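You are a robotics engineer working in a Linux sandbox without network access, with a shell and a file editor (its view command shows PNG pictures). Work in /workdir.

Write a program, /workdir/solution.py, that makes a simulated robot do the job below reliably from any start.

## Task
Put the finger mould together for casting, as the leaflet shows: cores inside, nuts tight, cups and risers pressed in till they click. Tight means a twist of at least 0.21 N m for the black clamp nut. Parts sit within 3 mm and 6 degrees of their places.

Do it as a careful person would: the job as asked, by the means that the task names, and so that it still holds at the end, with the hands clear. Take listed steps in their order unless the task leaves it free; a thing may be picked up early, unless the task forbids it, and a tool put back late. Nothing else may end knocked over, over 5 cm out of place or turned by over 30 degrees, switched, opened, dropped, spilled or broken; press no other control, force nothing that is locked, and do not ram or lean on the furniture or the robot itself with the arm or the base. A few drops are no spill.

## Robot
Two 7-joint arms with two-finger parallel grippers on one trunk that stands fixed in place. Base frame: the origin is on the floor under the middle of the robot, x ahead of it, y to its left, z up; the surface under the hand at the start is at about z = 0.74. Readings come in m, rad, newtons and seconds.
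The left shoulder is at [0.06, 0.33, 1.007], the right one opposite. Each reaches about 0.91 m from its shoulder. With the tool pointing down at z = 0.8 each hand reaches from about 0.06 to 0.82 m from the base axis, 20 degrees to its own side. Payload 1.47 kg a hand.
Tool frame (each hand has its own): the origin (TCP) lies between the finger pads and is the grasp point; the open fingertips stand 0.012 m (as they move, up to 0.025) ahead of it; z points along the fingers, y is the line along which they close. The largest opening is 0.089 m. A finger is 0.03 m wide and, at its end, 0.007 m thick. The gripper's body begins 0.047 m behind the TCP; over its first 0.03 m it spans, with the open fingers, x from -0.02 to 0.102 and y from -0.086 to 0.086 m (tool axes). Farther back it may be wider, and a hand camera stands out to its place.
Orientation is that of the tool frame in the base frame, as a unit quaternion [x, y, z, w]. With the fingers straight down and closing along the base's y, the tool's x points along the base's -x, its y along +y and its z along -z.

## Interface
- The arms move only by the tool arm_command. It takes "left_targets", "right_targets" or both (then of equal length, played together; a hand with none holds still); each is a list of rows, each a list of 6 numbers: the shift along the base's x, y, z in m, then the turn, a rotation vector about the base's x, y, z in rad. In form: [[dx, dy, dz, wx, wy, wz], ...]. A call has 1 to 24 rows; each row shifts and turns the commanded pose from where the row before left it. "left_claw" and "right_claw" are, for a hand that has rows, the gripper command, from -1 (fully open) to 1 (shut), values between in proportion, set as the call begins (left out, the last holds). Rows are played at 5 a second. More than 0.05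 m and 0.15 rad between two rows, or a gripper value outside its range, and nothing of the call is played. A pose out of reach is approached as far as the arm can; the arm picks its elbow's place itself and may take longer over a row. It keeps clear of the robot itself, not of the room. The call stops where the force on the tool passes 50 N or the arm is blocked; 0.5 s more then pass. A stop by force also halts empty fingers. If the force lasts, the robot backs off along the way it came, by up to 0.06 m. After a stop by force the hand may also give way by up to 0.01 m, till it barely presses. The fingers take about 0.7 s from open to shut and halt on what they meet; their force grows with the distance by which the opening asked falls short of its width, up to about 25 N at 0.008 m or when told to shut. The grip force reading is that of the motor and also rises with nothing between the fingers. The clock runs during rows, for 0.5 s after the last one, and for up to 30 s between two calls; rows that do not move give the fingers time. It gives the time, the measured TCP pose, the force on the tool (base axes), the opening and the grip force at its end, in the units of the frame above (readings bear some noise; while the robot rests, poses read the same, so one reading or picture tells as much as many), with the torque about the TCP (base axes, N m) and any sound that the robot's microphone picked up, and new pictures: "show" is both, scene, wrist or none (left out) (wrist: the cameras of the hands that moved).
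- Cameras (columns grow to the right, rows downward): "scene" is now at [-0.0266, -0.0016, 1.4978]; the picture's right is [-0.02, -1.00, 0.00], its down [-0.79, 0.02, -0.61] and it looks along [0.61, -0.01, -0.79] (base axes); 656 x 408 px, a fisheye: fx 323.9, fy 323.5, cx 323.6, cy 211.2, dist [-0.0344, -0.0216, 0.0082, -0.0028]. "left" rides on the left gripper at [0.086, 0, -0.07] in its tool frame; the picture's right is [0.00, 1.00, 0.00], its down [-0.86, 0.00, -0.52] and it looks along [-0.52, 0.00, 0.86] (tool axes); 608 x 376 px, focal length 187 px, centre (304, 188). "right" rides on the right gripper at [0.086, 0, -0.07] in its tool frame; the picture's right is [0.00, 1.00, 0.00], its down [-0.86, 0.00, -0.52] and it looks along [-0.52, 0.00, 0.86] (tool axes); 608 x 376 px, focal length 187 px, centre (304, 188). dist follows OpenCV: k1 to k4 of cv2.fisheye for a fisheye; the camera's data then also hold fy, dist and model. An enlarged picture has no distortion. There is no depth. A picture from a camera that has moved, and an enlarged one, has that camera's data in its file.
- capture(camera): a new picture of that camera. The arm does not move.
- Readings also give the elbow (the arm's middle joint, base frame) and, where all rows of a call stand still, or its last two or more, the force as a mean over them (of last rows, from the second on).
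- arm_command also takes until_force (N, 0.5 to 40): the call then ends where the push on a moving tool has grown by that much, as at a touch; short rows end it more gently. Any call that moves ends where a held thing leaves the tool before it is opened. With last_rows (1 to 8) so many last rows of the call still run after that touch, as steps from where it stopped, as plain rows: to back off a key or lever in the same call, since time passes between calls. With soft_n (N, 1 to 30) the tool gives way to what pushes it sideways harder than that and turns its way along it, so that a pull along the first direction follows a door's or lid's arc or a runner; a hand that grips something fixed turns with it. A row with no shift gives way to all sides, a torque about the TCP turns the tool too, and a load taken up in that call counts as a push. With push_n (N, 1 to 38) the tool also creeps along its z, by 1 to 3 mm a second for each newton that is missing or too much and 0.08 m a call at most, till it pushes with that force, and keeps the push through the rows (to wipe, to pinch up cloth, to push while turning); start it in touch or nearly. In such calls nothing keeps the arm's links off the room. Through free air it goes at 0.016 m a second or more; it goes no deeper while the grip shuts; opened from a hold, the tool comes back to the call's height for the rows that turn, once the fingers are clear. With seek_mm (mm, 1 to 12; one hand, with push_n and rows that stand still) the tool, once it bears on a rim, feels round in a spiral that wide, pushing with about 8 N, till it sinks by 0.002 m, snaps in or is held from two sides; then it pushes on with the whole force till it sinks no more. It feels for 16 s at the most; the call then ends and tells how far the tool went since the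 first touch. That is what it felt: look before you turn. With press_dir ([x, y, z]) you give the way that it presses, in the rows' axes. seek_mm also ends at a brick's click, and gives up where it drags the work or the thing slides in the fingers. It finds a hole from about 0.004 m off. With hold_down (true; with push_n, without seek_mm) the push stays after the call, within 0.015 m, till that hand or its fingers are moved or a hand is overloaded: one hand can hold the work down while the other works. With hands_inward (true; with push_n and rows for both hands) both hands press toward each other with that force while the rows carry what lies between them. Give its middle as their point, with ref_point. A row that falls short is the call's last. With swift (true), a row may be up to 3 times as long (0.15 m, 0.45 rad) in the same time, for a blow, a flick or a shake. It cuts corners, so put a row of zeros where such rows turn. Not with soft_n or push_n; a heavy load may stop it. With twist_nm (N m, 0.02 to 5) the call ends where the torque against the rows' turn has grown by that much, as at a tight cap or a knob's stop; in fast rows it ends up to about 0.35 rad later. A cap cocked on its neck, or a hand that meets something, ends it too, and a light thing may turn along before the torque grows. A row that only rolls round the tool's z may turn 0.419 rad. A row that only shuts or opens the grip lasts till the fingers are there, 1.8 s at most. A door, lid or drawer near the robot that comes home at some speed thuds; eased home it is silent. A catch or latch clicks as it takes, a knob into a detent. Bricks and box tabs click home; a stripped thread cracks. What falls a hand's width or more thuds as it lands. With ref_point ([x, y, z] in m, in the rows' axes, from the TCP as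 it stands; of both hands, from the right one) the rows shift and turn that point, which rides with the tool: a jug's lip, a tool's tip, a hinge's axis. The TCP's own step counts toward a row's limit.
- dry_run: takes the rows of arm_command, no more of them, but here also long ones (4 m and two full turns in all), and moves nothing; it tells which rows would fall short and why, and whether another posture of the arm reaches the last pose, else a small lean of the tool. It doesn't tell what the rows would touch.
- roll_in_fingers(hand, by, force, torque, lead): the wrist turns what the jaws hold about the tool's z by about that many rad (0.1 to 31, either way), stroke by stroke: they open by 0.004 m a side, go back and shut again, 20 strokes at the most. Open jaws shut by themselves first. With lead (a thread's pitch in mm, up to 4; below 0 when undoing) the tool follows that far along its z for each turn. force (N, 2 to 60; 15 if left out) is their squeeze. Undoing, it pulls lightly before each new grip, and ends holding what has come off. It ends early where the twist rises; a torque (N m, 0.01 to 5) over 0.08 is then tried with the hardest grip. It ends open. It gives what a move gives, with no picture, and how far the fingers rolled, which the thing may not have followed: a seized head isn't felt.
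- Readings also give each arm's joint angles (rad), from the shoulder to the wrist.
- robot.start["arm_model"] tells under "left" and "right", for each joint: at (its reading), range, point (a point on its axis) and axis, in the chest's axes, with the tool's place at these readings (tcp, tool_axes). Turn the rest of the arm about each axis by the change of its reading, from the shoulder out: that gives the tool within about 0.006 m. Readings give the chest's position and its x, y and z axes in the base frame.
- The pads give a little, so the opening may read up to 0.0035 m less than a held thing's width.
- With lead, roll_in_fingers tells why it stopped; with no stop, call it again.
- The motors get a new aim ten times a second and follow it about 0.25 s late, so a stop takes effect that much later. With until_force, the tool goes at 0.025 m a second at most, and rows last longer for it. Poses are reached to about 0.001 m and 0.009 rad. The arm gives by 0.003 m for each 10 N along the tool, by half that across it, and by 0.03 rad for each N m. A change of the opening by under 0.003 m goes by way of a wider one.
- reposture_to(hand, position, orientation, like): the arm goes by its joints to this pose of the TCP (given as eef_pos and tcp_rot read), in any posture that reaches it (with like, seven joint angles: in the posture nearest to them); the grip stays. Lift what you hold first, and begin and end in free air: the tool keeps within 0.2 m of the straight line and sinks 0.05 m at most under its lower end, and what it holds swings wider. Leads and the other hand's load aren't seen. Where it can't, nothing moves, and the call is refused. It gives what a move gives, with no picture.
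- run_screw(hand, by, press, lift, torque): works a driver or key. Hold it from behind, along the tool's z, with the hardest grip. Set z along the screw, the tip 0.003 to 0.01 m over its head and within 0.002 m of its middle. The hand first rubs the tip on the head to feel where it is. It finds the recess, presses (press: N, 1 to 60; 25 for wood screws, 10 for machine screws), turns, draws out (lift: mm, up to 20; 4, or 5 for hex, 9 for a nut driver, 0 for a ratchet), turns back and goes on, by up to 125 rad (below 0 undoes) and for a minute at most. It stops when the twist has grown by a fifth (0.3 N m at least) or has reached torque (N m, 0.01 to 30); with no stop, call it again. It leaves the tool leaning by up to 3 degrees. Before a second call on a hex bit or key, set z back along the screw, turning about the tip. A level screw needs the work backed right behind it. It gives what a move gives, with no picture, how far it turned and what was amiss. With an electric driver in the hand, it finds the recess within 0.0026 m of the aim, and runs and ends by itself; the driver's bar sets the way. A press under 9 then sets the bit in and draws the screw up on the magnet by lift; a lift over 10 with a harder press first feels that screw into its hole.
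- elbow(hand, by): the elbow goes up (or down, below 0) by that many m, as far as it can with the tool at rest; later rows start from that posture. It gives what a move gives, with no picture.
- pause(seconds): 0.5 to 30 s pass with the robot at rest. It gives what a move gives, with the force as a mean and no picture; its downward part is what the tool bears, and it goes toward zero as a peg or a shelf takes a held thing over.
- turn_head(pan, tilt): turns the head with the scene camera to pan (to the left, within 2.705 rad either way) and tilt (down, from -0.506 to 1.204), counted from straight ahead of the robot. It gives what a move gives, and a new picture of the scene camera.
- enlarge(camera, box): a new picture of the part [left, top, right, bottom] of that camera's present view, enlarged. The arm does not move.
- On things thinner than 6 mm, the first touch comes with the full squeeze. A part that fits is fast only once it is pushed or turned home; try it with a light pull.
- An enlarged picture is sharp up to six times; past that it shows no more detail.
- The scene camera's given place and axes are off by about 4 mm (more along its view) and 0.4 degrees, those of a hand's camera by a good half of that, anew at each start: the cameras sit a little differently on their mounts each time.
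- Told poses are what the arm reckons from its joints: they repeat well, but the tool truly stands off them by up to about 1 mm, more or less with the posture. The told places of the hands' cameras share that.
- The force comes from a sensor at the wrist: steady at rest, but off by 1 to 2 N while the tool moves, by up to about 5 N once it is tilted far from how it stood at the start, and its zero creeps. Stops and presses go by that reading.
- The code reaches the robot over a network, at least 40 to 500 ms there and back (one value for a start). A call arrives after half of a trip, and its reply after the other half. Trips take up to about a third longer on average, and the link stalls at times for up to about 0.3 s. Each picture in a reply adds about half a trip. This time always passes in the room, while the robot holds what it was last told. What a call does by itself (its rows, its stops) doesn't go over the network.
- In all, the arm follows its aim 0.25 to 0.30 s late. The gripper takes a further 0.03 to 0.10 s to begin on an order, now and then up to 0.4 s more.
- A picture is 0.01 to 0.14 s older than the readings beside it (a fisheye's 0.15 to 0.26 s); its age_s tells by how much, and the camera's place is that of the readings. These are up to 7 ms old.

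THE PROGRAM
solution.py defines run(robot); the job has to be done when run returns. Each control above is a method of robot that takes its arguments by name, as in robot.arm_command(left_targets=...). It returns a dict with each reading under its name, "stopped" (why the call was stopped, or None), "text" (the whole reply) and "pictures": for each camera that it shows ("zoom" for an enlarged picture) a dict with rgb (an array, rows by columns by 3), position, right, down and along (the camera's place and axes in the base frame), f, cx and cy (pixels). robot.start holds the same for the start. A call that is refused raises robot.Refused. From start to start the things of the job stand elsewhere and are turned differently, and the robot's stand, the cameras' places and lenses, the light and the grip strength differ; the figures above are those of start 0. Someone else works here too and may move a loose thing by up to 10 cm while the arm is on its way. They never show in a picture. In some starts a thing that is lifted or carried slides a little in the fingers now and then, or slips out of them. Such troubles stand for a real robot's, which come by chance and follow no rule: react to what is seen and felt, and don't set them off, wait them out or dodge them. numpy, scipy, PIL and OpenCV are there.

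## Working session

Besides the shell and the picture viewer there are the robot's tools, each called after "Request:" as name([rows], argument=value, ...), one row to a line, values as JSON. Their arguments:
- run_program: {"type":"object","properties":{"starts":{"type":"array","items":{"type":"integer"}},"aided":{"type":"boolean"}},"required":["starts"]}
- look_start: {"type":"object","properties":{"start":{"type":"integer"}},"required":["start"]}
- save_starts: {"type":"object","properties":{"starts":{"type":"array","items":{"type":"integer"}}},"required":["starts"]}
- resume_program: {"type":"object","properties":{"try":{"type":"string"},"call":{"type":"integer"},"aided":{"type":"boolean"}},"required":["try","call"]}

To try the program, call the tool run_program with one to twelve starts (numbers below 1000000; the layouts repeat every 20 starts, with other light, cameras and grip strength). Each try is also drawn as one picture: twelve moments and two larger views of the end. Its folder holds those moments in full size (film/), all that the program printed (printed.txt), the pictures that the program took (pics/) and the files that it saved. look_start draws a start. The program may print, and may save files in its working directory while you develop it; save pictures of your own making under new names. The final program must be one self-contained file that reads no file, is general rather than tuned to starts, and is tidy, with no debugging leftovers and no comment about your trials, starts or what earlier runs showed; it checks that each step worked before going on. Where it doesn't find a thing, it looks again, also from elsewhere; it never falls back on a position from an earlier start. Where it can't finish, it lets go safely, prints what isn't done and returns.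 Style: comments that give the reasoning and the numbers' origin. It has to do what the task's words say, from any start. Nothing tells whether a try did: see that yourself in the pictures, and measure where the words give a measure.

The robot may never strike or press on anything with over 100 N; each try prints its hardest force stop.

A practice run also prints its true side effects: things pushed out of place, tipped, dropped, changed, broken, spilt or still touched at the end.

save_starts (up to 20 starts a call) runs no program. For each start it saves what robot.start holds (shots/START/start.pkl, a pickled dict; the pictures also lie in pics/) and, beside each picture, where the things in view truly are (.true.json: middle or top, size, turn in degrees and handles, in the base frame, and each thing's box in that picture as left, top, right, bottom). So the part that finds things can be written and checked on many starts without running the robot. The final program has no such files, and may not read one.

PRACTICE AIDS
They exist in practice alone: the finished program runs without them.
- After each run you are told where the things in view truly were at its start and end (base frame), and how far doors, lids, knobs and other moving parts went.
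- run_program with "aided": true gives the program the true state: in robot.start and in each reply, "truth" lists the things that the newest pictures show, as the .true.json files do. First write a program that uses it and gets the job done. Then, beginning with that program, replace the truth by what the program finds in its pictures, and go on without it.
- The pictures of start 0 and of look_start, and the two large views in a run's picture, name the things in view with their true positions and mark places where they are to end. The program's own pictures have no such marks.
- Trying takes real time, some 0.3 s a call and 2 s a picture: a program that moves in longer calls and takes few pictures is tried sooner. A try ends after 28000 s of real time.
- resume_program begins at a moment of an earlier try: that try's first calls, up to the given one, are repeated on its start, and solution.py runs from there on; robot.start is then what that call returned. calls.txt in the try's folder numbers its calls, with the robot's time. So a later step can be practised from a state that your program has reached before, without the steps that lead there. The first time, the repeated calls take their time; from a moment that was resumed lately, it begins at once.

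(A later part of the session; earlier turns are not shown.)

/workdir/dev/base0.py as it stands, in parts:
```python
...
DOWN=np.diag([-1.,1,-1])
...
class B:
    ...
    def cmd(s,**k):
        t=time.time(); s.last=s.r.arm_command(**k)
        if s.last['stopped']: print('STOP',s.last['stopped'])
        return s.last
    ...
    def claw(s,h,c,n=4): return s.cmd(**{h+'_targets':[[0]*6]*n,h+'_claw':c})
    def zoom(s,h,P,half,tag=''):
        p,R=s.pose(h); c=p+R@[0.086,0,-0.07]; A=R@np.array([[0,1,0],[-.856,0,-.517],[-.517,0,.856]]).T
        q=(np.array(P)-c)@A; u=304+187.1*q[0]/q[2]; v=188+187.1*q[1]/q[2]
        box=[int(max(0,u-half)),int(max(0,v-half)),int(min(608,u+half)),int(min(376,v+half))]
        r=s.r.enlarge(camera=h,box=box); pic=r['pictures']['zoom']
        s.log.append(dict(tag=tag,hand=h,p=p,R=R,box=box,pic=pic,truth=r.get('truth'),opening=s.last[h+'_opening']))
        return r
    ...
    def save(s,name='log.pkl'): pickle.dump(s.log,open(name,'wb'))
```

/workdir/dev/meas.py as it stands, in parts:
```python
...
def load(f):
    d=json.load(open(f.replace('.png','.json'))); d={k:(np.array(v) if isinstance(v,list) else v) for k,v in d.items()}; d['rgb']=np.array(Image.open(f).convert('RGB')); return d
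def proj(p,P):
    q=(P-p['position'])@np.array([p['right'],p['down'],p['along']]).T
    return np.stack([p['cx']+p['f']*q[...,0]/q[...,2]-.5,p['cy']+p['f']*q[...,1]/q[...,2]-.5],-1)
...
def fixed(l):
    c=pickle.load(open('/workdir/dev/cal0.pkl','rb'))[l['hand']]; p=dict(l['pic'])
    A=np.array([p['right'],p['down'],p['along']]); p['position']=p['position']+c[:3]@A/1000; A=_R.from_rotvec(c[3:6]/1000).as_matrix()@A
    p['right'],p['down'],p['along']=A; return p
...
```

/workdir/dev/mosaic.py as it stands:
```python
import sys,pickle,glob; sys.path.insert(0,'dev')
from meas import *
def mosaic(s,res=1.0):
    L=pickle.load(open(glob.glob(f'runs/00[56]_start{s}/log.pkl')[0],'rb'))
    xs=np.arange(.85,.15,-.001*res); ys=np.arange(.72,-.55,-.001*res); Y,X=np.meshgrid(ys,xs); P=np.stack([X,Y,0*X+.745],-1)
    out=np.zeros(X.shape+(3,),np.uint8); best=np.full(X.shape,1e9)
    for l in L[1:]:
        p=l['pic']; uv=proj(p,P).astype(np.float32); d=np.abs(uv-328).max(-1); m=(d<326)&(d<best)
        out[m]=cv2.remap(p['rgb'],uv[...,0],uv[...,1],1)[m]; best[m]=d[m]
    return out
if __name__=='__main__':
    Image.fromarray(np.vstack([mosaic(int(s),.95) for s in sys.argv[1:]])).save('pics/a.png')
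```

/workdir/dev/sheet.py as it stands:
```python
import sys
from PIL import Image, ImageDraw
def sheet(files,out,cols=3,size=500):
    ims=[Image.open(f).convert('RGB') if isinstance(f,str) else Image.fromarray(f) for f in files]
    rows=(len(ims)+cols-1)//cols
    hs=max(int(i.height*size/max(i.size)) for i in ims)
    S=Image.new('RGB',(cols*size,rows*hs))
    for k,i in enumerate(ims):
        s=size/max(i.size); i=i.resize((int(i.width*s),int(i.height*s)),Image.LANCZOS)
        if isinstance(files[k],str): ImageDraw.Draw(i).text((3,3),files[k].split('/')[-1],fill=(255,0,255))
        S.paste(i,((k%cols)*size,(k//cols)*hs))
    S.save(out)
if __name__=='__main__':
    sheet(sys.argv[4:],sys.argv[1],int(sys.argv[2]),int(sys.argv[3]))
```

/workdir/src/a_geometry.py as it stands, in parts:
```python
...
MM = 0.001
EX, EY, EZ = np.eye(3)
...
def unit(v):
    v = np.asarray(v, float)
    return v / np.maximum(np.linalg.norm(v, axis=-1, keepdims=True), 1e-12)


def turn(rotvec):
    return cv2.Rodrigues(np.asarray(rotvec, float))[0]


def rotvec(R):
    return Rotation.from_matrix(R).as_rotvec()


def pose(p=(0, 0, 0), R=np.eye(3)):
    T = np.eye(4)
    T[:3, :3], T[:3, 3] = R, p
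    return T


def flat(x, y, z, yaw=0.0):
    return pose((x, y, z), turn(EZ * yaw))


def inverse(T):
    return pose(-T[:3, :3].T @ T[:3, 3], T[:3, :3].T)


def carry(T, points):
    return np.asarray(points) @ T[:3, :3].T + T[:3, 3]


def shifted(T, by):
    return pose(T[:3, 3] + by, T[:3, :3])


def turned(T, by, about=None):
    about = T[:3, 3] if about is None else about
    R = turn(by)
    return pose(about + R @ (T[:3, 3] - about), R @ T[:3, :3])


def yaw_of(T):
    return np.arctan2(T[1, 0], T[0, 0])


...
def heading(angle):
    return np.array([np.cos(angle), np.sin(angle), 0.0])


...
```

View /workdir/pics/a.png

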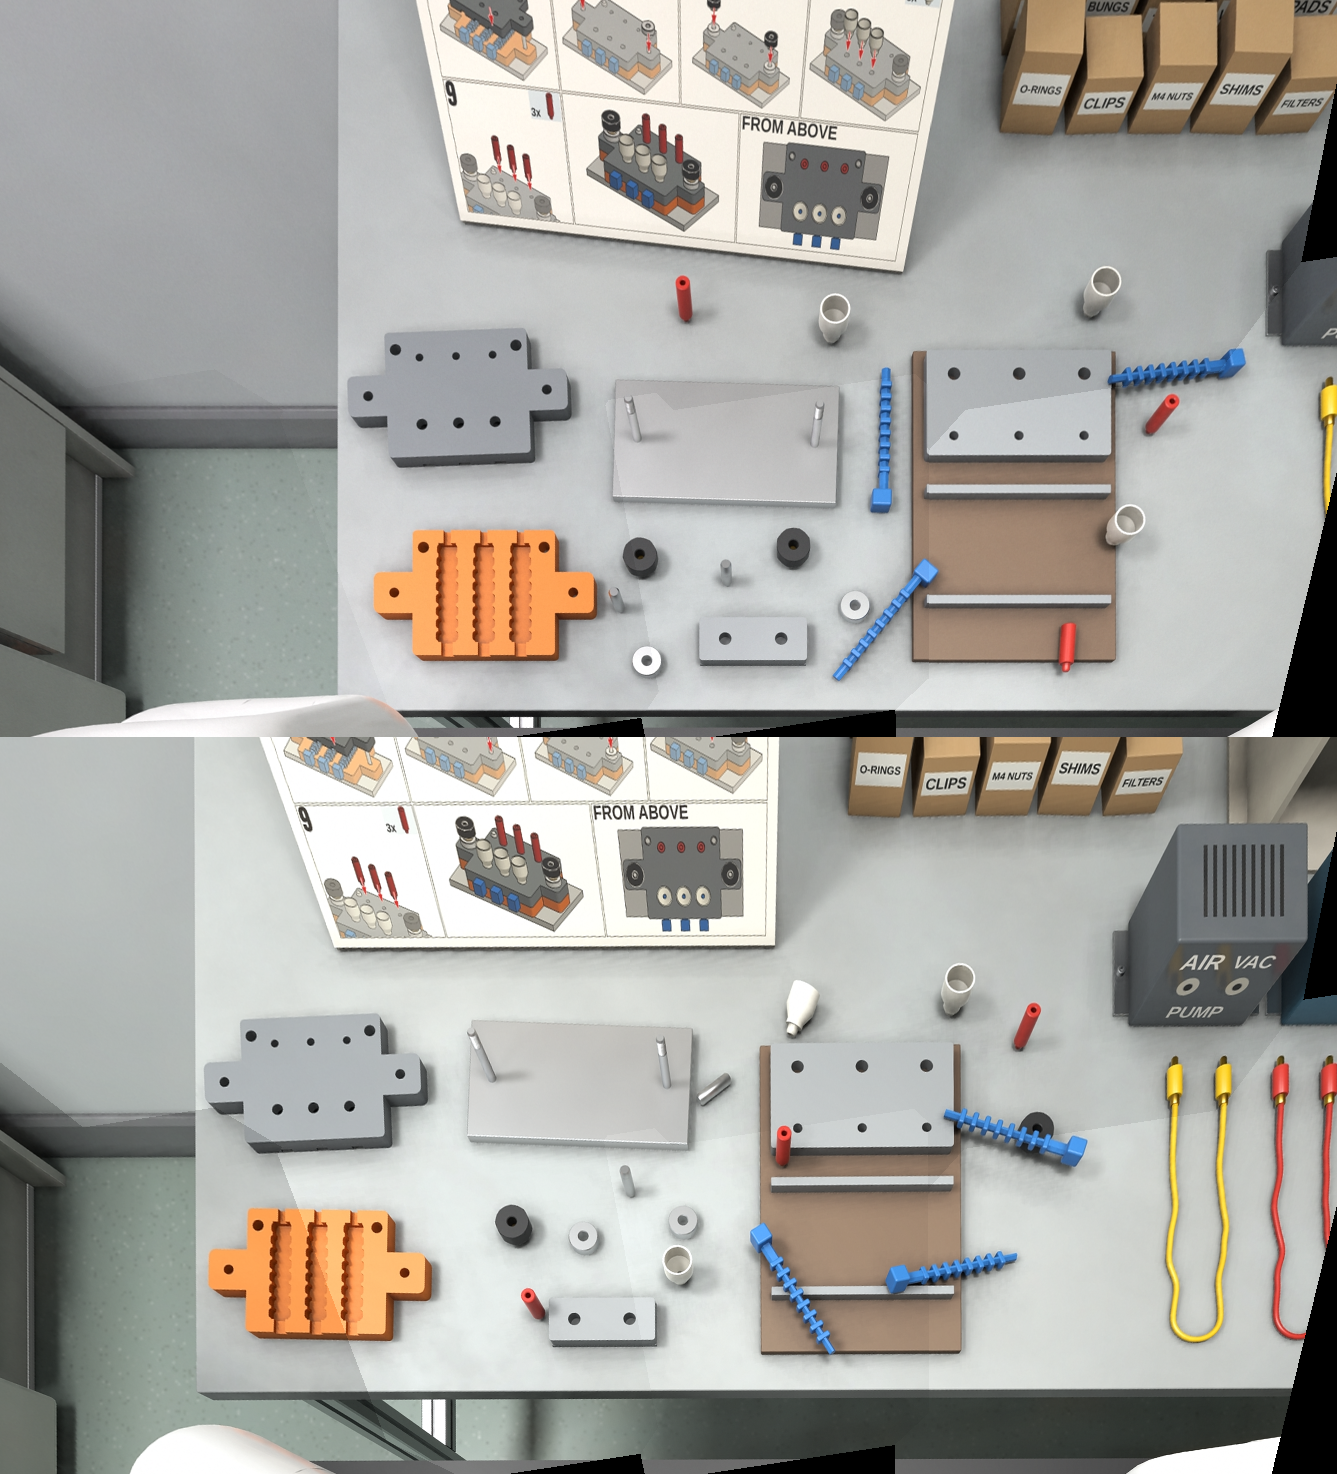

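```bash
cd /workdir; cat > src/b_shapes.py <<'EOF'


# ---------------------------------------------------------------------------
# Solids. Their sizes are given in mm; they were measured in calibrated close
# views of the parts.
# ---------------------------------------------------------------------------

class Prism:
    """A convex outline (anticlockwise) drawn out along one axis; its edges may be rounded."""

    def __init__(self, outline, span, axis=2, rounding=0.0, corner=0.0):
        order = np.roll(np.arange(3), 2 - axis)
        lift = lambda u, v, w: np.array([u, v, w])[np.argsort(order)] * MM
        low = np.array([lift(u, v, span[0]) for u, v in outline])
        high = np.array([lift(u, v, span[1]) for u, v in outline])
        along = np.eye(3)[axis]
        sides = unit(np.cross(np.roll(low, -1, 0) - low, along))
        self.normals = np.vstack([sides, along, -along])
        self.offsets = np.r_[np.sum(sides * low, 1), span[1] * MM, -span[0] * MM]
        self.corners = np.vstack([low, high])
        self.rounding, self.corner = rounding * MM, corner * MM
        self.edges = []
        for i in range(len(low)):
            j = (i + 1) % len(low)
            self.edges += [(low[i], low[j], sides[i], -along), (high[i], high[j], sides[i], along)]
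            if not corner:
                self.edges.append((low[j], high[j], sides[i], sides[j]))

    def distance(self, points):
        """Negative inside; outside it is short of the truth near the edges only."""
        return np.max(points @ self.normals.T - self.offsets, -1)

    def samples(self, step):
        """Rows of edge point, tangent, the two faces' normals and the rounding."""
        rows = []
        for a, b, n1, n2 in self.edges:
            length = np.linalg.norm(b - a) - 2 * max(self.corner, self.rounding)
            count = max(1, round(length / step))
            t = unit(b - a)
            inward = (n1 + n2) * self.rounding / (1 + n1 @ n2)
            for s in ((np.arange(count) + 0.5) / count - 0.5) * length:
                rows.append(np.r_[(a + b) / 2 + s * t - inward, t, n1, n2, self.rounding])
        return np.array(rows)


def box(x, y, z, **finish):
    return Prism([(x[0], y[0]), (x[1], y[0]), (x[1], y[1]), (x[0], y[1])], z, **finish)


def hexagon_bar(width, flat_width, height, span):
    outline = [(0, -width / 2), (height / 2, -flat_width / 2), (height / 2, flat_width / 2),
               (0, width / 2), (-height / 2, flat_width / 2), (-height / 2, -flat_width / 2)]
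    return Prism(outline, span, axis=1)


class Lathe:
    """A round solid: (radius, height) pairs from the bottom up, about an upright axis."""

    def __init__(self, profile, at=(0, 0)):
        self.radii, self.heights = np.array(profile, float).T * MM
        self.at = np.r_[at, 0] * MM
        r = self.radii.max()
        self.corners = self.at + [[-r, -r, self.heights[0]], [r, r, self.heights[-1]]]

    def distance(self, points):
        p = points - self.at
        radial = np.hypot(p[..., 0], p[..., 1]) - np.interp(p[..., 2], self.heights, self.radii)
        return np.maximum(radial, np.maximum(self.heights[0] - p[..., 2], p[..., 2] - self.heights[-1]))

    def flanks(self, eye, step):
        """Points and tangents of the two lines along which the eye's rays graze each cone."""
        e = eye - self.at
        reach, azimuth = np.hypot(e[0], e[1]), np.arctan2(e[1], e[0])
        rows = []
        for r0, r1, z0, z1 in zip(self.radii, self.radii[1:], self.heights, self.heights[1:]):
            if z1 - z0 < MM:
                continue
            slope = (r1 - r0) / (z1 - z0)
            cosine = (r0 + slope * (e[2] - z0)) / max(reach, 1e-9)
            if abs(cosine) < 1:
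                count = max(1, round((z1 - z0) / step))
                s = (np.arange(count)[:, None] + 0.5) / count
                for side in (-1, 1):
                    out = heading(azimuth + side * np.arccos(cosine))
                    run = out * (r1 - r0) + EZ * (z1 - z0)
                    points = self.at + out * r0 + EZ * z0 + s * run
                    rows.append(np.hstack([points, np.tile(unit(run), (count, 1))]))
        return rows


def ring(x, y, z, radius, step):
    count = max(12, round(2 * np.pi * radius * MM / step))
    a = 2 * np.pi * (np.arange(count) + 0.5) / count
    c, s = np.cos(a), np.sin(a)
    return np.c_[(x + radius * c) * MM, (y + radius * s) * MM, np.full(count, z * MM), -s, c, 0 * a]


class Shape:
    """A union of solids, with sharp rims (x, y, z, radius) that show from above."""

    def __init__(self, name, solids, rims=(), paint=None, step=1.5):
        self.name, self.solids, self.paint, self.step = name, solids, paint, step * MM
        corners = np.vstack([s.corners for s in solids])
        self.low, self.high = corners.min(0), corners.max(0)
        self.middle = (self.low + self.high) / 2
        self.radius = np.linalg.norm(self.high - self.low) / 2
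        self.lathes = [s for s in solids if isinstance(s, Lathe)]
        self.rims = np.vstack([ring(*r, min(self.step, 2 * MM)) for r in rims] + [np.empty((0, 6))])
        self.hoops = np.vstack([np.empty((0, 12))] + [self._hoops(s) for s in self.lathes])
        straight = np.vstack([np.empty((0, 13))] + [s.samples(self.step) for s in solids if isinstance(s, Prism)])
        # Where two solids join, an edge of one may lie in or on the other: no edge shows there.
        tip, n1, n2 = straight[:, :3], straight[:, 6:9], straight[:, 9:12]
        tip = tip + (n1 + n2) * straight[:, 12:] / (1 + np.sum(n1 * n2, 1, keepdims=True))
        free = [self.distance(tip + 0.4 * MM * d) > 0 for d in (n1 - 0.7 * n2, n2 - 0.7 * n1)]
        self.straight = straight[free[0] & free[1]]
        self._fill()

    def _hoops(self, lathe):
        """Rows of point, tangent and both normals for the convex bends of a profile."""
        rz = np.c_[np.r_[0, lathe.radii, 0], np.r_[lathe.heights[0], lathe.heights, lathe.heights[-1]]]
        runs = unit(np.diff(rz, axis=0))
        rows = [np.empty((0, 12))]
        for (r, z), a, b in zip(rz[1:], runs, runs[1:]):
            if a[0] * b[1] - a[1] * b[0] > 0.1:
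                hoop = ring(*lathe.at[:2] / MM, z / MM, r / MM, min(self.step, 1.5 * MM))
                out = np.cross(hoop[:, 3:], EZ)
                rows.append(np.hstack([hoop, out * a[1] - EZ * a[0], out * b[1] - EZ * b[0]]))
        return np.vstack(rows)

    def _fill(self):
        """Points on the skin, for clearances, and a few within, where the paint must show."""
        spacing = np.clip(self.radius / 18, 2.5 * MM, 8 * MM)
        skin = []
        for solid in self.solids:
            low, high = solid.corners.min(0), solid.corners.max(0)
            axes = [np.linspace(a, b, int(np.ceil((b - a) / spacing)) + 1) for a, b in zip(low, high)]
            grid = np.stack(np.meshgrid(*axes), -1).reshape(-1, 3)
            if isinstance(solid, Lathe):
                out = unit((grid - solid.at) * [1, 1, 0])
                wall = np.interp(grid[:, 2], solid.heights, solid.radii)[:, None]
                outside = solid.distance(grid) > 0
                grid[outside] = (solid.at + out * wall + grid[:, 2:] * EZ)[outside]
            skin.append(grid[np.abs(solid.distance(grid)) < 0.2 * MM])
        self.skin = np.vstack(skin)
        lattice = np.random.default_rng(0).uniform(self.low, self.high, (4000, 3))
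        self.body = lattice[self.distance(lattice) < -0.8 * MM][:40]

    def distance(self, points):
        return np.min([s.distance(points) for s in self.solids], 0)

    def hides(self, points, eye):
        """Whether this shape stands between each point and the eye (all in its own frame)."""
        rays = eye - points
        rays[np.abs(rays) < 1e-9] = 1e-9
        start = 0.7 * MM / np.linalg.norm(rays, axis=1)
        hidden = np.zeros(len(points), bool)
        for solid in self.solids:
            if isinstance(solid, Prism):
                slope = rays @ solid.normals.T
                meet = (solid.offsets - 0.25 * MM - solid.rounding / 2 - points @ solid.normals.T) / (slope + 1e-12)
                enter = np.maximum(np.where(slope < 0, meet, 0).max(1), start)
                hidden |= enter < np.where(slope >= 0, meet, 1).min(1)
            else:
                meet = (solid.corners[:, None] - points) / rays
                enter, leave = np.maximum(meet.min(0).max(1), start), np.minimum(meet.max(0).min(1), 1)
                near = np.flatnonzero(enter < leave)
                t = enter[near, None] + (leave - enter)[near, None] * np.linspace(0, 1, 14)
                depth = solid.distance(points[near, None] + t[..., None] * rays[near, None])
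                hidden[near] |= (depth < -0.25 * MM).any(1)
        return hidden

    def outline(self, eye):
        """The edges that show from the eye: points, tangents, and how surely each shows."""
        found = [(self.rims, 1.0)] + [(rows, 1.0) for s in self.lathes for rows in s.flanks(eye, self.step)]
        for rows, rounding in ((self.hoops, np.zeros(len(self.hoops))), (self.straight[:, :12], self.straight[:, 12])):
            p, t, n1, n2 = np.split(rows, 4, axis=1)
            front1, front2 = np.sum((eye - p) * n1, 1) > 0, np.sum((eye - p) * n2, 1) > 0
            out = unit(np.cross(t, eye - p))
            out *= np.sign(np.sum(out * (n1 + n2), 1, keepdims=True))
            edge = np.hstack([p + out * rounding[:, None], t])
            # A sharp bend between two faces in view shows unless the light on both is alike.
            crease = front1 & front2 & (rounding == 0) & (np.sum(n1 * n2, 1) < 0.55)
            found += [(edge[front1 != front2], 1.0), (edge[crease], 0.6)]
        rows = np.vstack([r for r, _ in found])
        weight = np.concatenate([np.full(len(r), w) for r, w in found])
        # An edge on the ground drowns in the shadow of its own thing.
        seen = ~self.hides(rows[:, :3], eye)
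        return rows[seen, :3], rows[seen, 3:], weight[seen]


# The mould's frame has x along the ears and y from the cores' heads to their tips;
# z = 0 is the underside of whichever part is meant.
STUDS = [(-83, 0), (83, 0)]
DOWEL_HOLES = [(-56, 42), (56, 42)]
LANES = (-34, 0, 34)
CUP_HOLES = [(x, -28) for x in LANES]
RISER_HOLES = [(x, 34) for x in LANES]
PLATE_TOP, HALF_TOP, STUD_TOP = 8, 16, 66
HALF_SOLIDS = [box((-66, 66), (-58, 58), (0, HALF_TOP), corner=5),
               box((-102, 102), (-19, 19), (0, HALF_TOP), corner=6)]
HALF_RIMS = [(*p, HALF_TOP, 4.6) for p in STUDS] + [(*p, HALF_TOP, 5.2) for p in DOWEL_HOLES]

PLATE = Shape("clamp plate", [box((-105, 105), (-55, 55), (0, PLATE_TOP))]
              + [Lathe([(4, PLATE_TOP), (4, STUD_TOP - 2), (2.9, STUD_TOP)], p) for p in STUDS], step=4)
ORANGE = Shape("orange half", HALF_SOLIDS, HALF_RIMS, "orange", step=4)
GREY = Shape("grey half", HALF_SOLIDS, HALF_RIMS + [(*p, HALF_TOP, 5.1) for p in CUP_HOLES]
             + [(*p, HALF_TOP, 3.6) for p in RISER_HOLES], "grey", step=4)
DOWEL = Shape("dowel", [Lathe([(3.7, 0), (5, 2.2), (5, 33.8), (3.7, 36)])], paint="grey")
WASHER = Shape("washer", [Lathe([(14, 0), (14, 8.6)])], [(0, 0, 8.6, 5.3)], "grey")
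NUT = Shape("nut", [Lathe([(8.8, 0), (8.8, 7), (15, 7), (15, 20)])], [(0, 0, 20, 4.6)], "black")
CUP = Shape("cup", [Lathe([(3.7, 0), (5, 2), (5, 7), (8, 7), (8, 11), (13.4, 21), (13.4, 37)])],
            [(0, 0, 37, 11.8)], "grey")
RISER = Shape("riser", [Lathe([(2.4, 0), (3.45, 2), (3.45, 7), (6.4, 7), (6.4, 43)])], paint="red")
# A core's frame has its origin on its axis, half way along, and y toward the tip.
CORE = Shape("core", [box((-8, 8), (-66, -50), (-8, 10), rounding=1.5),
                      hexagon_bar(10.2, 6.2, 7, (-50, -31)), hexagon_bar(6.2, 2.2, 7, (-31, 66))]
             + [box((-6.2, 6.2), (y - 2.3, y + 2.3), (-6, 6), rounding=1.2) for y in -29.5 + 11.25 * np.arange(8)],
             paint="blue", step=2.5)
EOF
cat > src/c_vision.py <<'EOF'


# ---------------------------------------------------------------------------
# Seeing: a shape is first matched roughly on a level plane, then its pose is
# fitted to the edges in one or more pictures.
# ---------------------------------------------------------------------------

def lookup(image, uv):
    uv = np.asarray(uv, np.float32)
    return cv2.remap(image, uv[..., 0], uv[..., 1], cv2.INTER_LINEAR)


def slopes(rgb, blur):
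    """Each colour's slope along the columns and rows, as a share of the brightness there."""
    smooth = cv2.GaussianBlur(rgb.astype(np.float32), (0, 0), blur)
    level = cv2.blur(smooth.mean(2), (9, 9))[..., None] + 25
    # Soft shadows and shading have slopes too; taking off the wider mean leaves the sharp ones.
    sharp = smooth - 0.8 * cv2.GaussianBlur(smooth, (0, 0), 3 * blur + 1)
    return [cv2.Sobel(sharp, cv2.CV_32F, dx, 1 - dx, scale=1 / 8) / level for dx in (1, 0)]


class View:
    """An undistorted picture and the pose of its camera (right, down, along)."""

    def __init__(self, picture, mount=np.eye(4), stand=np.eye(4), blinds=()):
        axes = Rotation.from_matrix(np.array([picture[k] for k in ("right", "down", "along")]).T).as_matrix()
        self.told = pose(picture["position"], axes)
        self.frame = stand @ self.told @ mount
        self.rgb, self.f = picture["rgb"], picture["f"]
        self.centre = np.array([picture["cx"], picture["cy"]]) - 0.5
        self.size = np.array(self.rgb.shape[1::-1])
        self.blinds = list(blinds)
        self._slopes = None

    @property
    def eye(self):
        return self.frame[:3, 3]

    def project(self, points):
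        q = (points - self.eye) @ self.frame[:3, :3]
        return self.centre + self.f * q[..., :2] / np.maximum(q[..., 2:], 1e-3)

    def holds(self, uv, margin=4):
        return np.all((uv > margin) & (uv < self.size - 1 - margin), -1)

    def hidden(self, points, others=()):
        """Whether the camera's own fingers or other things (shape, pose) hide these points."""
        hidden = np.zeros(len(points), bool)
        for shape, T in [*self.blinds, *others]:
            back = inverse(T)
            hidden |= shape.hides(carry(back, points), carry(back, self.eye))
        return hidden

    def edges(self, shape, T, others=()):
        points, tangents, weight = shape.outline(carry(inverse(T), self.eye))
        points, tangents = carry(T, points), tangents @ T[:3, :3].T
        seen = self.holds(self.project(points)) & ~self.hidden(points, others)
        return points[seen], tangents[seen], weight[seen]

    def snap(self, points, tangents, reach):
        """For each model point the likeliest edge across it: normals, shifts (px), trust (0 to 1)."""
        if self._slopes is None:
            self._slopes = slopes(self.rgb, 1.0)
            self.faint = max(0.004, 3 * np.median(np.linalg.norm(self._slopes[0][::3, ::3], axis=2)))
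        uv = self.project(points)
        along = unit(self.project(points + 0.1 * MM * tangents) - uv)
        normal = along[:, ::-1] * [1, -1]
        step = 0.5 if reach < 8 else 1.0
        s = np.arange(-np.ceil(reach / step) - 1, np.ceil(reach / step) + 2) * step
        spots = uv[:, None] + normal[:, None] * s[:, None]
        du, dv = (sum(lookup(g, spots + k * along[:, None]) for k in (-1.5, 0, 1.5)) / 3 for g in self._slopes)
        across = np.linalg.norm(du * normal[:, :1, None] + dv * normal[:, 1:, None], axis=2)
        lengthwise = np.linalg.norm(du * along[:, :1, None] + dv * along[:, 1:, None], axis=2)
        left, mid, right = across[:, :-2], across[:, 1:-1], across[:, 2:]
        strength = np.maximum(mid - 1.5 * lengthwise[:, 1:-1], 0) * ((mid >= left) & (mid > right))
        # Sharpening leaves weak echoes beside a strong edge; they must not count as edges.
        strength *= mid > 0.4 * ndimage.maximum_filter1d(mid, int(9 / step), axis=1)
        trust = strength ** 2 / (strength ** 2 + (1.5 * self.faint) ** 2)
        best = np.argmax(trust * strength ** 0.2 * np.exp(-(s[1:-1] / reach) ** 2), 1)
        a, b, c, trust = (v[np.arange(len(uv)), best] for v in (left, mid, right, trust))
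        shift = s[1:-1][best] + step * np.clip(0.5 * (c - a) / np.maximum(2 * b - a - c, 1e-9), -1, 1)
        return normal, shift, trust


class Fit:
    """A shape at a pose, and the share of its edges that the pictures bear out."""

    def __init__(self, shape, T, score=1.0):
        self.shape, self.pose, self.score = shape, T, score

    @property
    def middle(self):
        return carry(self.pose, self.shape.middle)


def fit(shape, start, views, loose, swing, reach=3 * MM, axes=np.eye(3), pivot=None, others=(), prior=None):
    """Fit a pose to the edges. loose (m) and swing (rad) tell how far, along and about the given
    axes, it may stray from the prior; reach is how far off the start's edges may be."""
    prior = start if prior is None else prior
    pivot = shape.middle if pivot is None else pivot
    stiff = np.zeros((6, 6))
    stiff[:3, :3] = axes.T / (np.ones(3) * loose)[:, None]
    stiff[3:, 3:] = axes.T / (np.ones(3) * swing)[:, None]
    scales = [v.f / np.linalg.norm(v.eye - carry(start, shape.middle)) for v in views]
    T = start
    for stage in reach * np.array([1, 0.7, 0.45, 0.25, 0.12, 0]):
        about = carry(T, pivot)
        rows, shifts, weights, widths, shown = [], [], [], [], []
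        for view, scale in zip(views, scales):
            points, tangents, weight = view.edges(shape, T, others)
            if len(points) < 8:
                continue
            width = max(stage * scale, 1.5, 0.4 * MM * scale)
            normal, shift, trust = view.snap(points, tangents, width)
            uv = view.project(points)
            pull = np.stack([np.sum((view.project(points + 1e-5 * e) - uv) * normal, 1) for e in np.eye(3)], 1) / 1e-5
            # Edges err together (blur, bevels), so a picture counts as 20 readings of 0.1 mm + 0.3 px.
            noise = 0.3 + 0.1 * MM * scale
            rows.append(np.hstack([pull, np.cross(points - about, pull)]) / noise)
            shifts.append(shift / noise)
            weights.append(weight * trust * min(1, 20 / weight.sum()))
            widths.append(np.full(len(points), 0.4 * width / noise))
            close = np.abs(shift) < 1.0 + 0.25 * MM * scale
            shown.append([np.sum(weight * np.minimum(1, 1.4 * trust) * close), weight.sum()])
        if not rows:
            return Fit(shape, start, 0.0)
        J, r, w, c = np.vstack(rows), *map(np.concatenate, (shifts, weights, widths))
        stray = np.r_[about - carry(prior, pivot), rotvec(T[:3, :3] @ prior[:3, :3].T)]
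        x = np.zeros(6)
        for tighten in (2, 1.4, 1, 1):
            W = J.T * (w / (1 + ((r - J @ x) / (c * tighten)) ** 2) ** 2)
            # A little damping keeps a weakly seen direction from leaping.
            damping = np.diag([1 / reach] * 3 + [shape.radius / reach] * 3) ** 2
            x = np.linalg.solve(W @ J + stiff.T @ stiff + damping, W @ r - stiff.T @ stiff @ stray)
        T = shifted(turned(T, x[3:], about), x[:3])
    matched, total = np.sum(shown, 0)
    return Fit(shape, T, matched / total)
EOF
cat > dev/lib.py <<'EOF'
import sys,pickle,glob,json,time,os
sys.path.insert(0,'/workdir/dev')
for _f in sorted(glob.glob('/workdir/src/*.py')): exec(compile(open(_f).read(),_f,'exec'))
from PIL import Image
from sheet import sheet
np.set_printoptions(precision=3,suppress=True,linewidth=160)
def mount0(h):
    c=pickle.load(open('/workdir/dev/cal0.pkl','rb'))[h]; return pose(c[:3]*MM,turn(c[3:6]*MM).T)
def draw(view,fits,scale=1,crop=None,others=()):
    im=cv2.resize(view.rgb,None,fx=scale,fy=scale,interpolation=cv2.INTER_CUBIC); U=[]
    for f in fits:
        p,t,w=view.edges(f.shape,f.pose,others)
        if len(p)==0: continue
        uv=(view.project(p)+.5)*scale-.5; U.append(uv)
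        for q,ww in zip(uv,w): cv2.circle(im,(int(q[0]*16),int(q[1]*16)),14,(0,255,0) if ww>.9 else (255,0,255),-1,cv2.LINE_AA,4)
    if crop and U:
        U=np.vstack(U); a=np.maximum(U.min(0)-crop,0).astype(int); b=(U.max(0)+crop).astype(int); im=im[a[1]:b[1],a[0]:b[0]]
    return im
def show(T): return f"{np.round(T[:3,3]*1000,2)} yaw {np.degrees(yaw_of(T)):.2f} z {np.round(T[:3,2],4)}"
EOF
cat > /tmp/t.py <<'EOF'
exec(open('/workdir/dev/lib.py').read())
L=pickle.load(open('runs/004_start0/log.pkl','rb')); K=pickle.load(open('runs/003_start0/log.pkl','rb'))
V=lambda l: View(l['pic'],mount0(l['hand']))
ims=[]
def go(shape,T,ls,loose=.01,swing=.05,reach=.003):
    vs=[V(l) for l in ls]; t=time.time(); f=fit(shape,T,vs,loose,swing,reach); print(shape.name,show(f.pose),round(f.score,2),round(time.time()-t,2))
    ims.append(draw(vs[0],[f],2,20)); return f
go(GREY,flat(.551,.273,.74,np.radians(-96)),[L[0],L[2],L[7]])
go(ORANGE,flat(.381,.246,.74,np.radians(-97)),[K[1],K[0]])
go(PLATE,flat(.525,.005,.74,np.radians(-90)),[K[4],L[14],L[13],K[5],K[7]])
go(DOWEL,flat(.415,.109,.74),[K[6],K[0]])
go(WASHER,flat(.428,-.046,.74),[L[12],K[7]])
go(NUT,flat(.421,.047,.74),[L[11],L[10],K[7]])
go(CUP,flat(.637,0,.74),[K[8],K[5],L[14]])
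go(RISER,flat(.601,.14,.74),[K[5],K[2],K[3]])
go(CORE,flat(.418,-.299,.767,np.radians(-88)),[L[24],K[9],L[27]])
sheet(ims,'pics/a.png',3,500)
EOF
python3 /tmp/t.py
```

```text
grey half [551.62 273.65 740.13] yaw -95.89 z [-0. -0.  1.] 0.91 0.12
orange half [380.92 246.8  740.21] yaw -97.23 z [ 0.002 -0.001  1.   ] 0.95 0.07
clamp plate [525.65   6.04 740.71] yaw -89.82 z [-0.014  0.001  1.   ] 0.81 0.19
dowel [415.11 109.53 739.75] yaw -0.00 z [0.003 0.002 1.   ] 0.94 0.07
washer [428.49 -45.35 739.4 ] yaw -0.00 z [-0.01  -0.006  1.   ] 0.86 0.07
nut [425.73  46.29 739.93] yaw 0.00 z [-0.006 -0.001  1.   ] 0.85 0.11
cup [637.04   1.08 740.15] yaw -0.00 z [-0.002 -0.003  1.   ] 0.8 0.12
riser [601.8  140.85 739.57] yaw 0.00 z [-0.011  0.007  1.   ] 0.92 0.1
core [ 418.02 -299.02  767.63] yaw -88.26 z [0.004 0.006 1.   ] 0.8 0.13
```

View /workdir/pics/a.png

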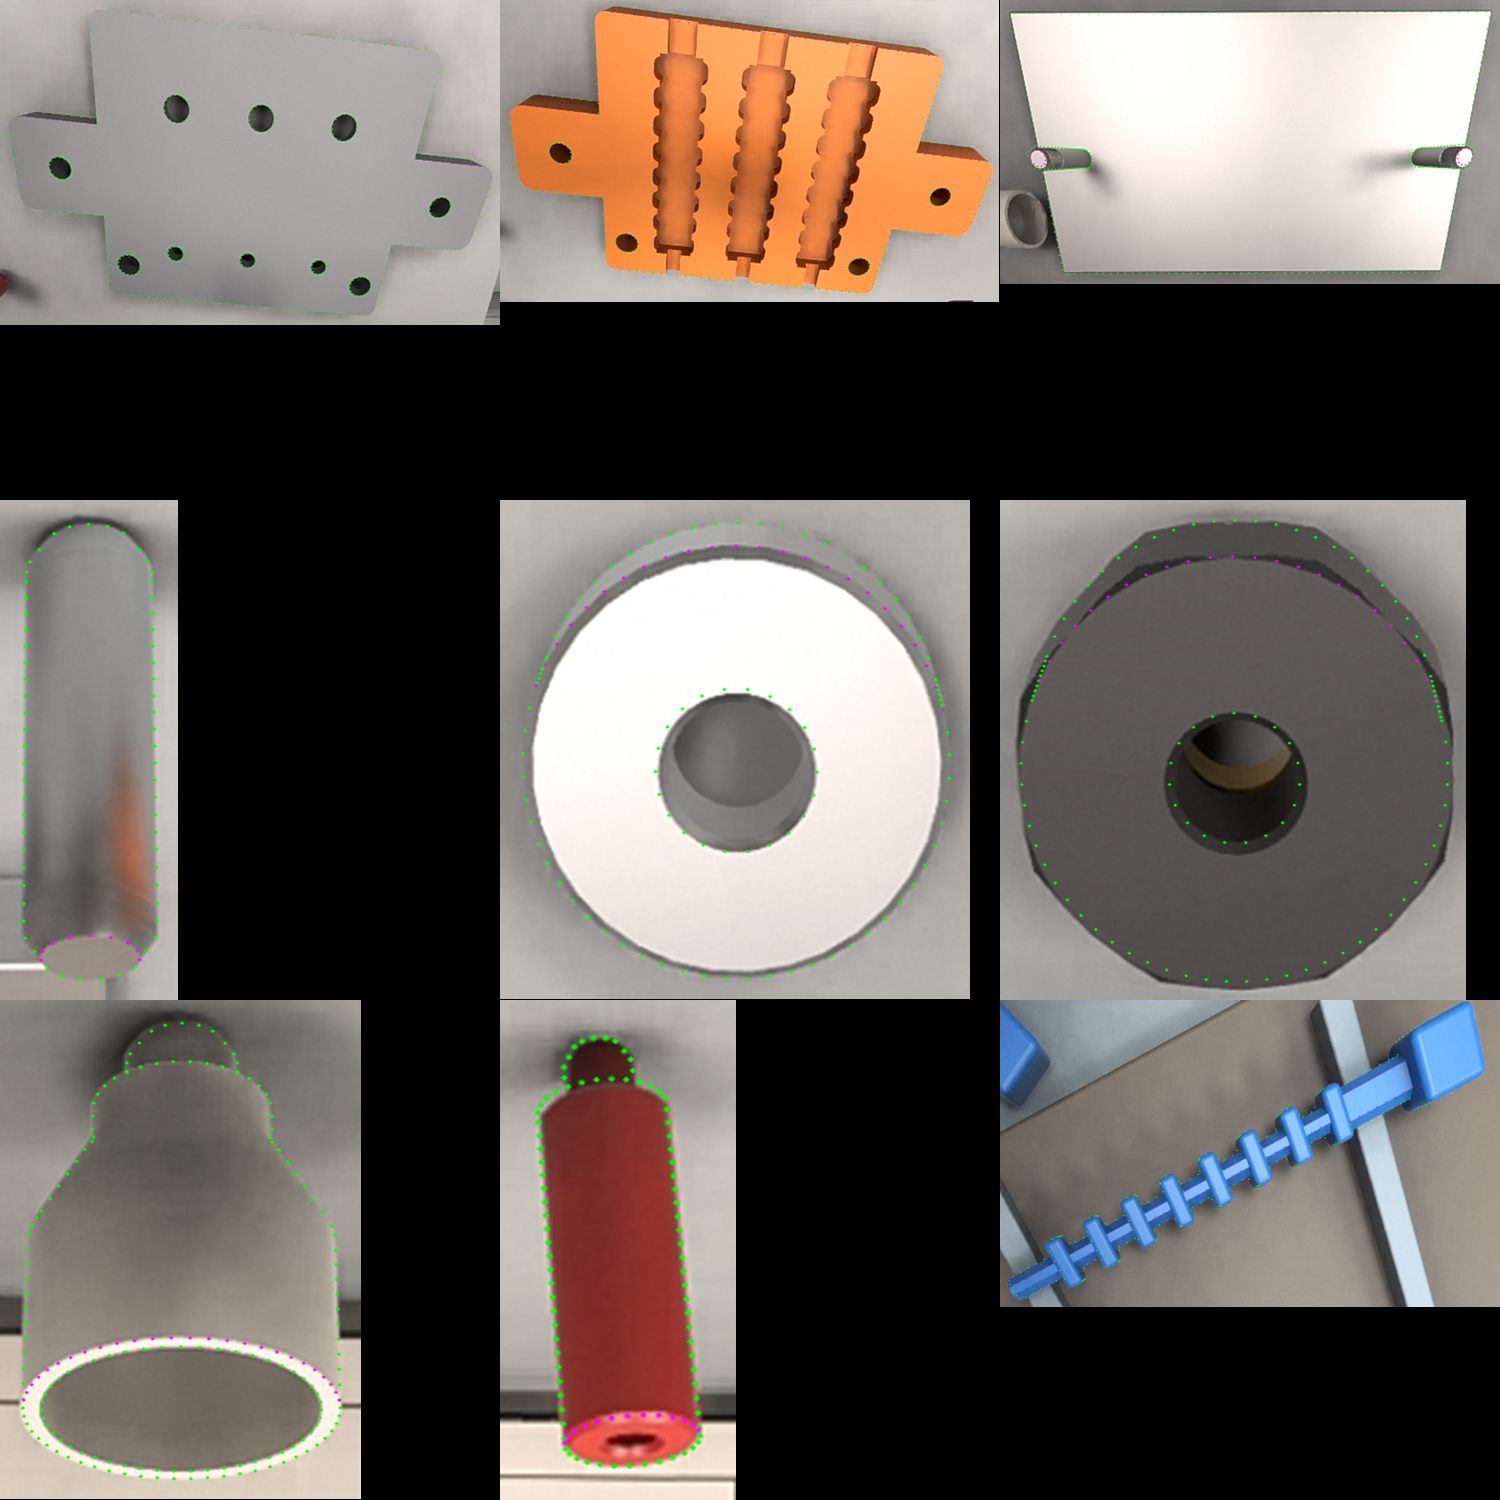

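```bash
cd /workdir
cat > dev/build.py <<'EOF'
import sys,glob
# build.py [extra files]: src/*.py (+ extra) -> solution.py
parts=[open(f).read() for f in sorted(glob.glob('/workdir/src/*.py'))]+[open(f).read() for f in sys.argv[1:]]
open('/workdir/solution.py','w').write(''.join(parts)); compile(''.join(parts),'s','exec')
EOF
cat > dev/x1.py <<'EOF'
CAL0={'left':np.array([1.112,1.207,-6.21,.331,-1.522,.206]),'right':np.array([0.506,-0.756,-0.491,2.501,-2.214,6.767])}
def mount0(h): c=CAL0[h]; return pose(c[:3]*MM,turn(c[3:6]*MM).T)
def show(T): return f"{np.round(T[:3,3]*1000,2)} yaw {np.degrees(yaw_of(T)):.2f} z {np.round(T[:3,2],4)}"
def brief(r,h): return {k.replace(h+'_',''):v for k,v in r.items() if (k.startswith(h) and 'joint' not in k and 'elbow' not in k) or k in('stopped','time_s') or not(k.startswith(('left','right','chest','head','text','pictures')))}
def run(robot):
    b=B(robot); L='left'
    b.go('right',[0.3,-0.5,1.05],rz(-.6)@DOWN)
    for rows in ([[0,0,-.1,0,0,0],[0,0,0,0,0,3.0]],[[0,0,0,0,0,-2.0]],[[.6,0,0,0,0,0]]):
        r=robot.dry_run(left_targets=rows); print({k:v for k,v in r.items() if k!='text'},r['text'])
    b.go('right',[0.33,-0.39,0.80],rz(-.6)@DOWN)
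    H='right'
    for d in (0,0,.0002,.0002,.0002,-.0002,-.0002,-.0002,.001,0):
        r=b.cmd(right_targets=[[d,0,0,0,0,0]]); print(d,r['right_eef_pos'],r['right_tcp_rot'],r['right_contact_force'])
    for c in (-1,-.5,0,.4,.75,1):
        b.go(H,[0.33,-0.39,0.775],rz(-.6)@DOWN,claw=c); b.claw(H,c,3)
        r=robot.enlarge(camera=H,box=[154,130,454,315]); b.log.append(dict(tag='own',hand=H,p=b.pose(H)[0],R=b.pose(H)[1],pic=r['pictures']['zoom'],opening=b.last['right_opening']))
        r=b.cmd(right_targets=[[0,0,-.0015,0,0,0]]*20,until_force=3); print(c,brief(r,H))
    print(r['text'])
    b.go(H,[0.3,-0.5,1.05],rz(-.6)@DOWN,claw=-1)
    b.view(L,[.381,.246,.756],DOWN,.2,80,'o',up=.3)
    f=fit(ORANGE,flat(.381,.246,.74,np.radians(-97)),[View(b.log[-1]['pic'],mount0(L))],[.01,.01,.0002],[.001,.001,.1]); print(show(f.pose),f.score)
    # the ear on the robot's left; the camera outboard, looking over the half
    R=turn(EZ*(yaw_of(f.pose)))@DOWN; P=carry(f.pose,[-.083,0,0.0235])
    b.go(L,[.35,.33,.92],rz(1.5)@DOWN); b.go(L,[.38,.33,.9],rz(3)@DOWN); b.go(L,P+[0,0,.06],R,claw=-.25); b.go(L,P,R,step=.01); b.go(L,P,R)
    r=robot.pause(seconds=1); print(brief(r,L))
    r=b.claw(L,1,6); print(brief(r,L))
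    for dz in (.004,.016,.03):
        r=b.go(L,b.pose(L)[0]+[0,0,dz],R,step=.004); r=robot.pause(seconds=3); b.last=r; print(brief(r,L))
        T=shifted(f.pose,b.pose(L)[0]-P); b.zoom(L,T[:3,3],130,'held')
        g=fit(ORANGE,T,[View(b.log[-1]['pic'],mount0(L))],.003,.1,reach=.008,pivot=np.array([-.083,0,.008])); print(show(T),'->',show(g.pose),g.score)
    b.save()
EOF
python3 dev/build.py dev/base0.py dev/x1.py
```

```text
(no output)
```

Request:
run_program(starts=[0])

```text
start 0: the program ran to its end; ended at 100 s after 59 calls; force stops 0; side effects: cast lower is still touched; picture: runs/007_start0/film.png
truly, at the start (base frame, m): clamp plate middle [0.525, 0.005, 0.773], turned -90.0 degrees; orange mould half middle [0.381, 0.246, 0.748], turned -97.0 degrees; grey mould half middle [0.551, 0.273, 0.748], turned -96.0 degrees; finger core middle [0.418, -0.299, 0.767], turned -88.0 degrees; finger core middle [0.456, -0.224, 0.766], turned -121.0 degrees; finger core middle [0.481, -0.402, 0.748], turned -158.0 degrees; steel dowel middle [0.415, 0.109, 0.758], turned 147.0 degrees; clamp washer middle [0.428, -0.046, 0.744], turned -143.0 degrees; steel dowel middle [0.316, 0.081, 0.758], turned -54.0 degrees; clamp washer middle [0.527, -0.405, 0.744], turned -173.0 degrees; pouring cup middle [0.553, -0.126, 0.751], turned -167.0 degrees; vent riser middle [0.601, 0.14, 0.761], turned 0.0 degrees; pouring cup middle [0.637, 0.0, 0.758], turned -18.0 degrees; vent riser middle [0.651, -0.242, 0.761], turned -28.0 degrees; pouring cup middle [0.545, -0.352, 0.752], turned -34.0 degrees; vent riser middle [0.6, -0.12, 0.746], turned -11.0 degrees
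truly, at the end (base frame, m): clamp plate middle [0.525, 0.005, 0.773], turned -90.0 degrees; orange mould half middle [0.381, 0.245, 0.799], turned -97.0 degrees; grey mould half middle [0.551, 0.273, 0.748], turned -96.0 degrees; finger core middle [0.418, -0.299, 0.767], turned -88.0 degrees; finger core middle [0.456, -0.224, 0.766], turned -121.0 degrees; finger core middle [0.481, -0.402, 0.748], turned -158.0 degrees; steel dowel middle [0.415, 0.109, 0.758], turned 147.0 degrees; clamp washer middle [0.428, -0.046, 0.744], turned -143.0 degrees; steel dowel middle [0.316, 0.081, 0.758], turned -54.0 degrees; clamp washer middle [0.527, -0.405, 0.744], turned -173.0 degrees; pouring cup middle [0.553, -0.126, 0.751], turned -167.0 degrees; vent riser middle [0.601, 0.14, 0.761], turned 0.0 degrees; pouring cup middle [0.637, 0.0, 0.758], turned -18.0 degrees; vent riser middle [0.651, -0.242, 0.761], turned -28.0 degrees; pouring cup middle [0.545, -0.352, 0.752], turned -34.0 degrees; vent riser middle [0.6, -0.12, 0.746], turned -11.0 degrees
 -0.073, 1.279, -2.683]
left_elbow: [0.0431, 0.3608, 1.303]
right_eef_pos: [0.3298, -0.3906, 0.7643]
right_tcp_rot: [0.295, 0.956, 0.0, 0.0]
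right_contact_force: [0.0, 0.2, 0.7]
right_moment: [-0.03, 0.0, 0.0]
right_opening: 0.0
right_gripper_force: 18.6
right_joint angles: [0.979, -0.543, -1.435, 2.854, -1.028, 0.642, -2.051]
right_elbow: [0.022, -0.4799, 1.261]
right joints allow a turn about the tool's z of: [5.76, -1.047]
chest position: [-0.0, 0.0002, 1.0071]
chest axes: [[1.0, 0.0, 0.0], [0.0, 1.0, 0.0], [0.0, 0.0, 1.0]]
head pan, tilt: [-0.021, 0.916]
stopped in row 9 (right hand): the force on the tool changed by as much as was asked; the commanded pose now lies on the row's line, as far along as the tool got
o [-0.0003 -0.0004 -0.0002] [0. 0. 0.]
[381.01 246.88 740.05] yaw -97.25 z [ 0. -0.  1.] 0.9827937395886722
{'stopped': None, 'time_s': 77.7, 'eef_pos': [0.3916, 0.3299, 0.7634], 'tcp_rot': [0.751, 0.661, 0.001, 0.001], 'contact_force': [0.0, -0.2, 0.0], 'mean force': [-0.07, -0.29, -0.07], 'moment': [0.02, 0.0, 0.0], 'opening': 0.0561, 'gripper_force': 0.0}
{'stopped': None, 'time_s': 80.2, 'eef_pos': [0.392, 0.3299, 0.7644], 'tcp_rot': [0.751, 0.661, 0.0, 0.0], 'contact_force': [1.9, 0.0, 3.2], 'mean force': [1.48, -0.28, 2.0], 'moment': [-0.01, 0.09, -0.01], 'opening': 0.038, 'gripper_force': 24.4}
{'stopped': None, 'time_s': 85.4, 'eef_pos': [0.3912, 0.3299, 0.7673], 'tcp_rot': [0.751, 0.661, 0.001, -0.001], 'contact_force': [0.0, -0.1, -1.8], 'mean force': [0.02, -0.09, -1.68], 'moment': [0.16, -0.02, 0.0], 'opening': 0.038, 'gripper_force': 25.0}
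[380.72 247.57 743.8 ] yaw -97.25 z [ 0. -0.  1.] -> [380.87 246.3  741.77] yaw -97.31 z [ 0.001  -0.0072  1.    ] 0.2768446406967482
{'stopped': None, 'time_s': 91.9, 'eef_pos': [0.3911, 0.3298, 0.7839], 'tcp_rot': [0.751, 0.661, 0.001, 0.001], 'contact_force': [0.3, 0.0, -2.1], 'mean force': [0.05, -0.12, -1.98], 'moment': [0.15, 0.02, 0.0], 'opening': 0.038, 'gripper_force': 25.0}
[380.62 247.47 760.4 ] yaw -97.25 z [ 0. -0.  1.] -> [381.06 245.85 758.96] yaw -97.29 z [ 4.0e-04 -2.5e-03  1.0e+00] 0.27435216180450483
{'stopped': None, 'time_s': 98.9, 'eef_pos': [0.3918, 0.3299, 0.8146], 'tcp_rot': [0.75, 0.661, -0.004, 0.0], 'contact_force': [-0.1, -0.2, -1.9], 'mean force': [-0.1, -0.1, -1.9], 'moment': [0.19, -0.04, 0.0], 'opening': 0.038, 'gripper_force': 25.1}
[381.32 247.57 791.1 ] yaw -97.25 z [ 0. -0.  1.] -> [381.16 245.7  790.2 ] yaw -97.40 z [0.0089 0.0045 1.    ] 0.2636728203297957
```

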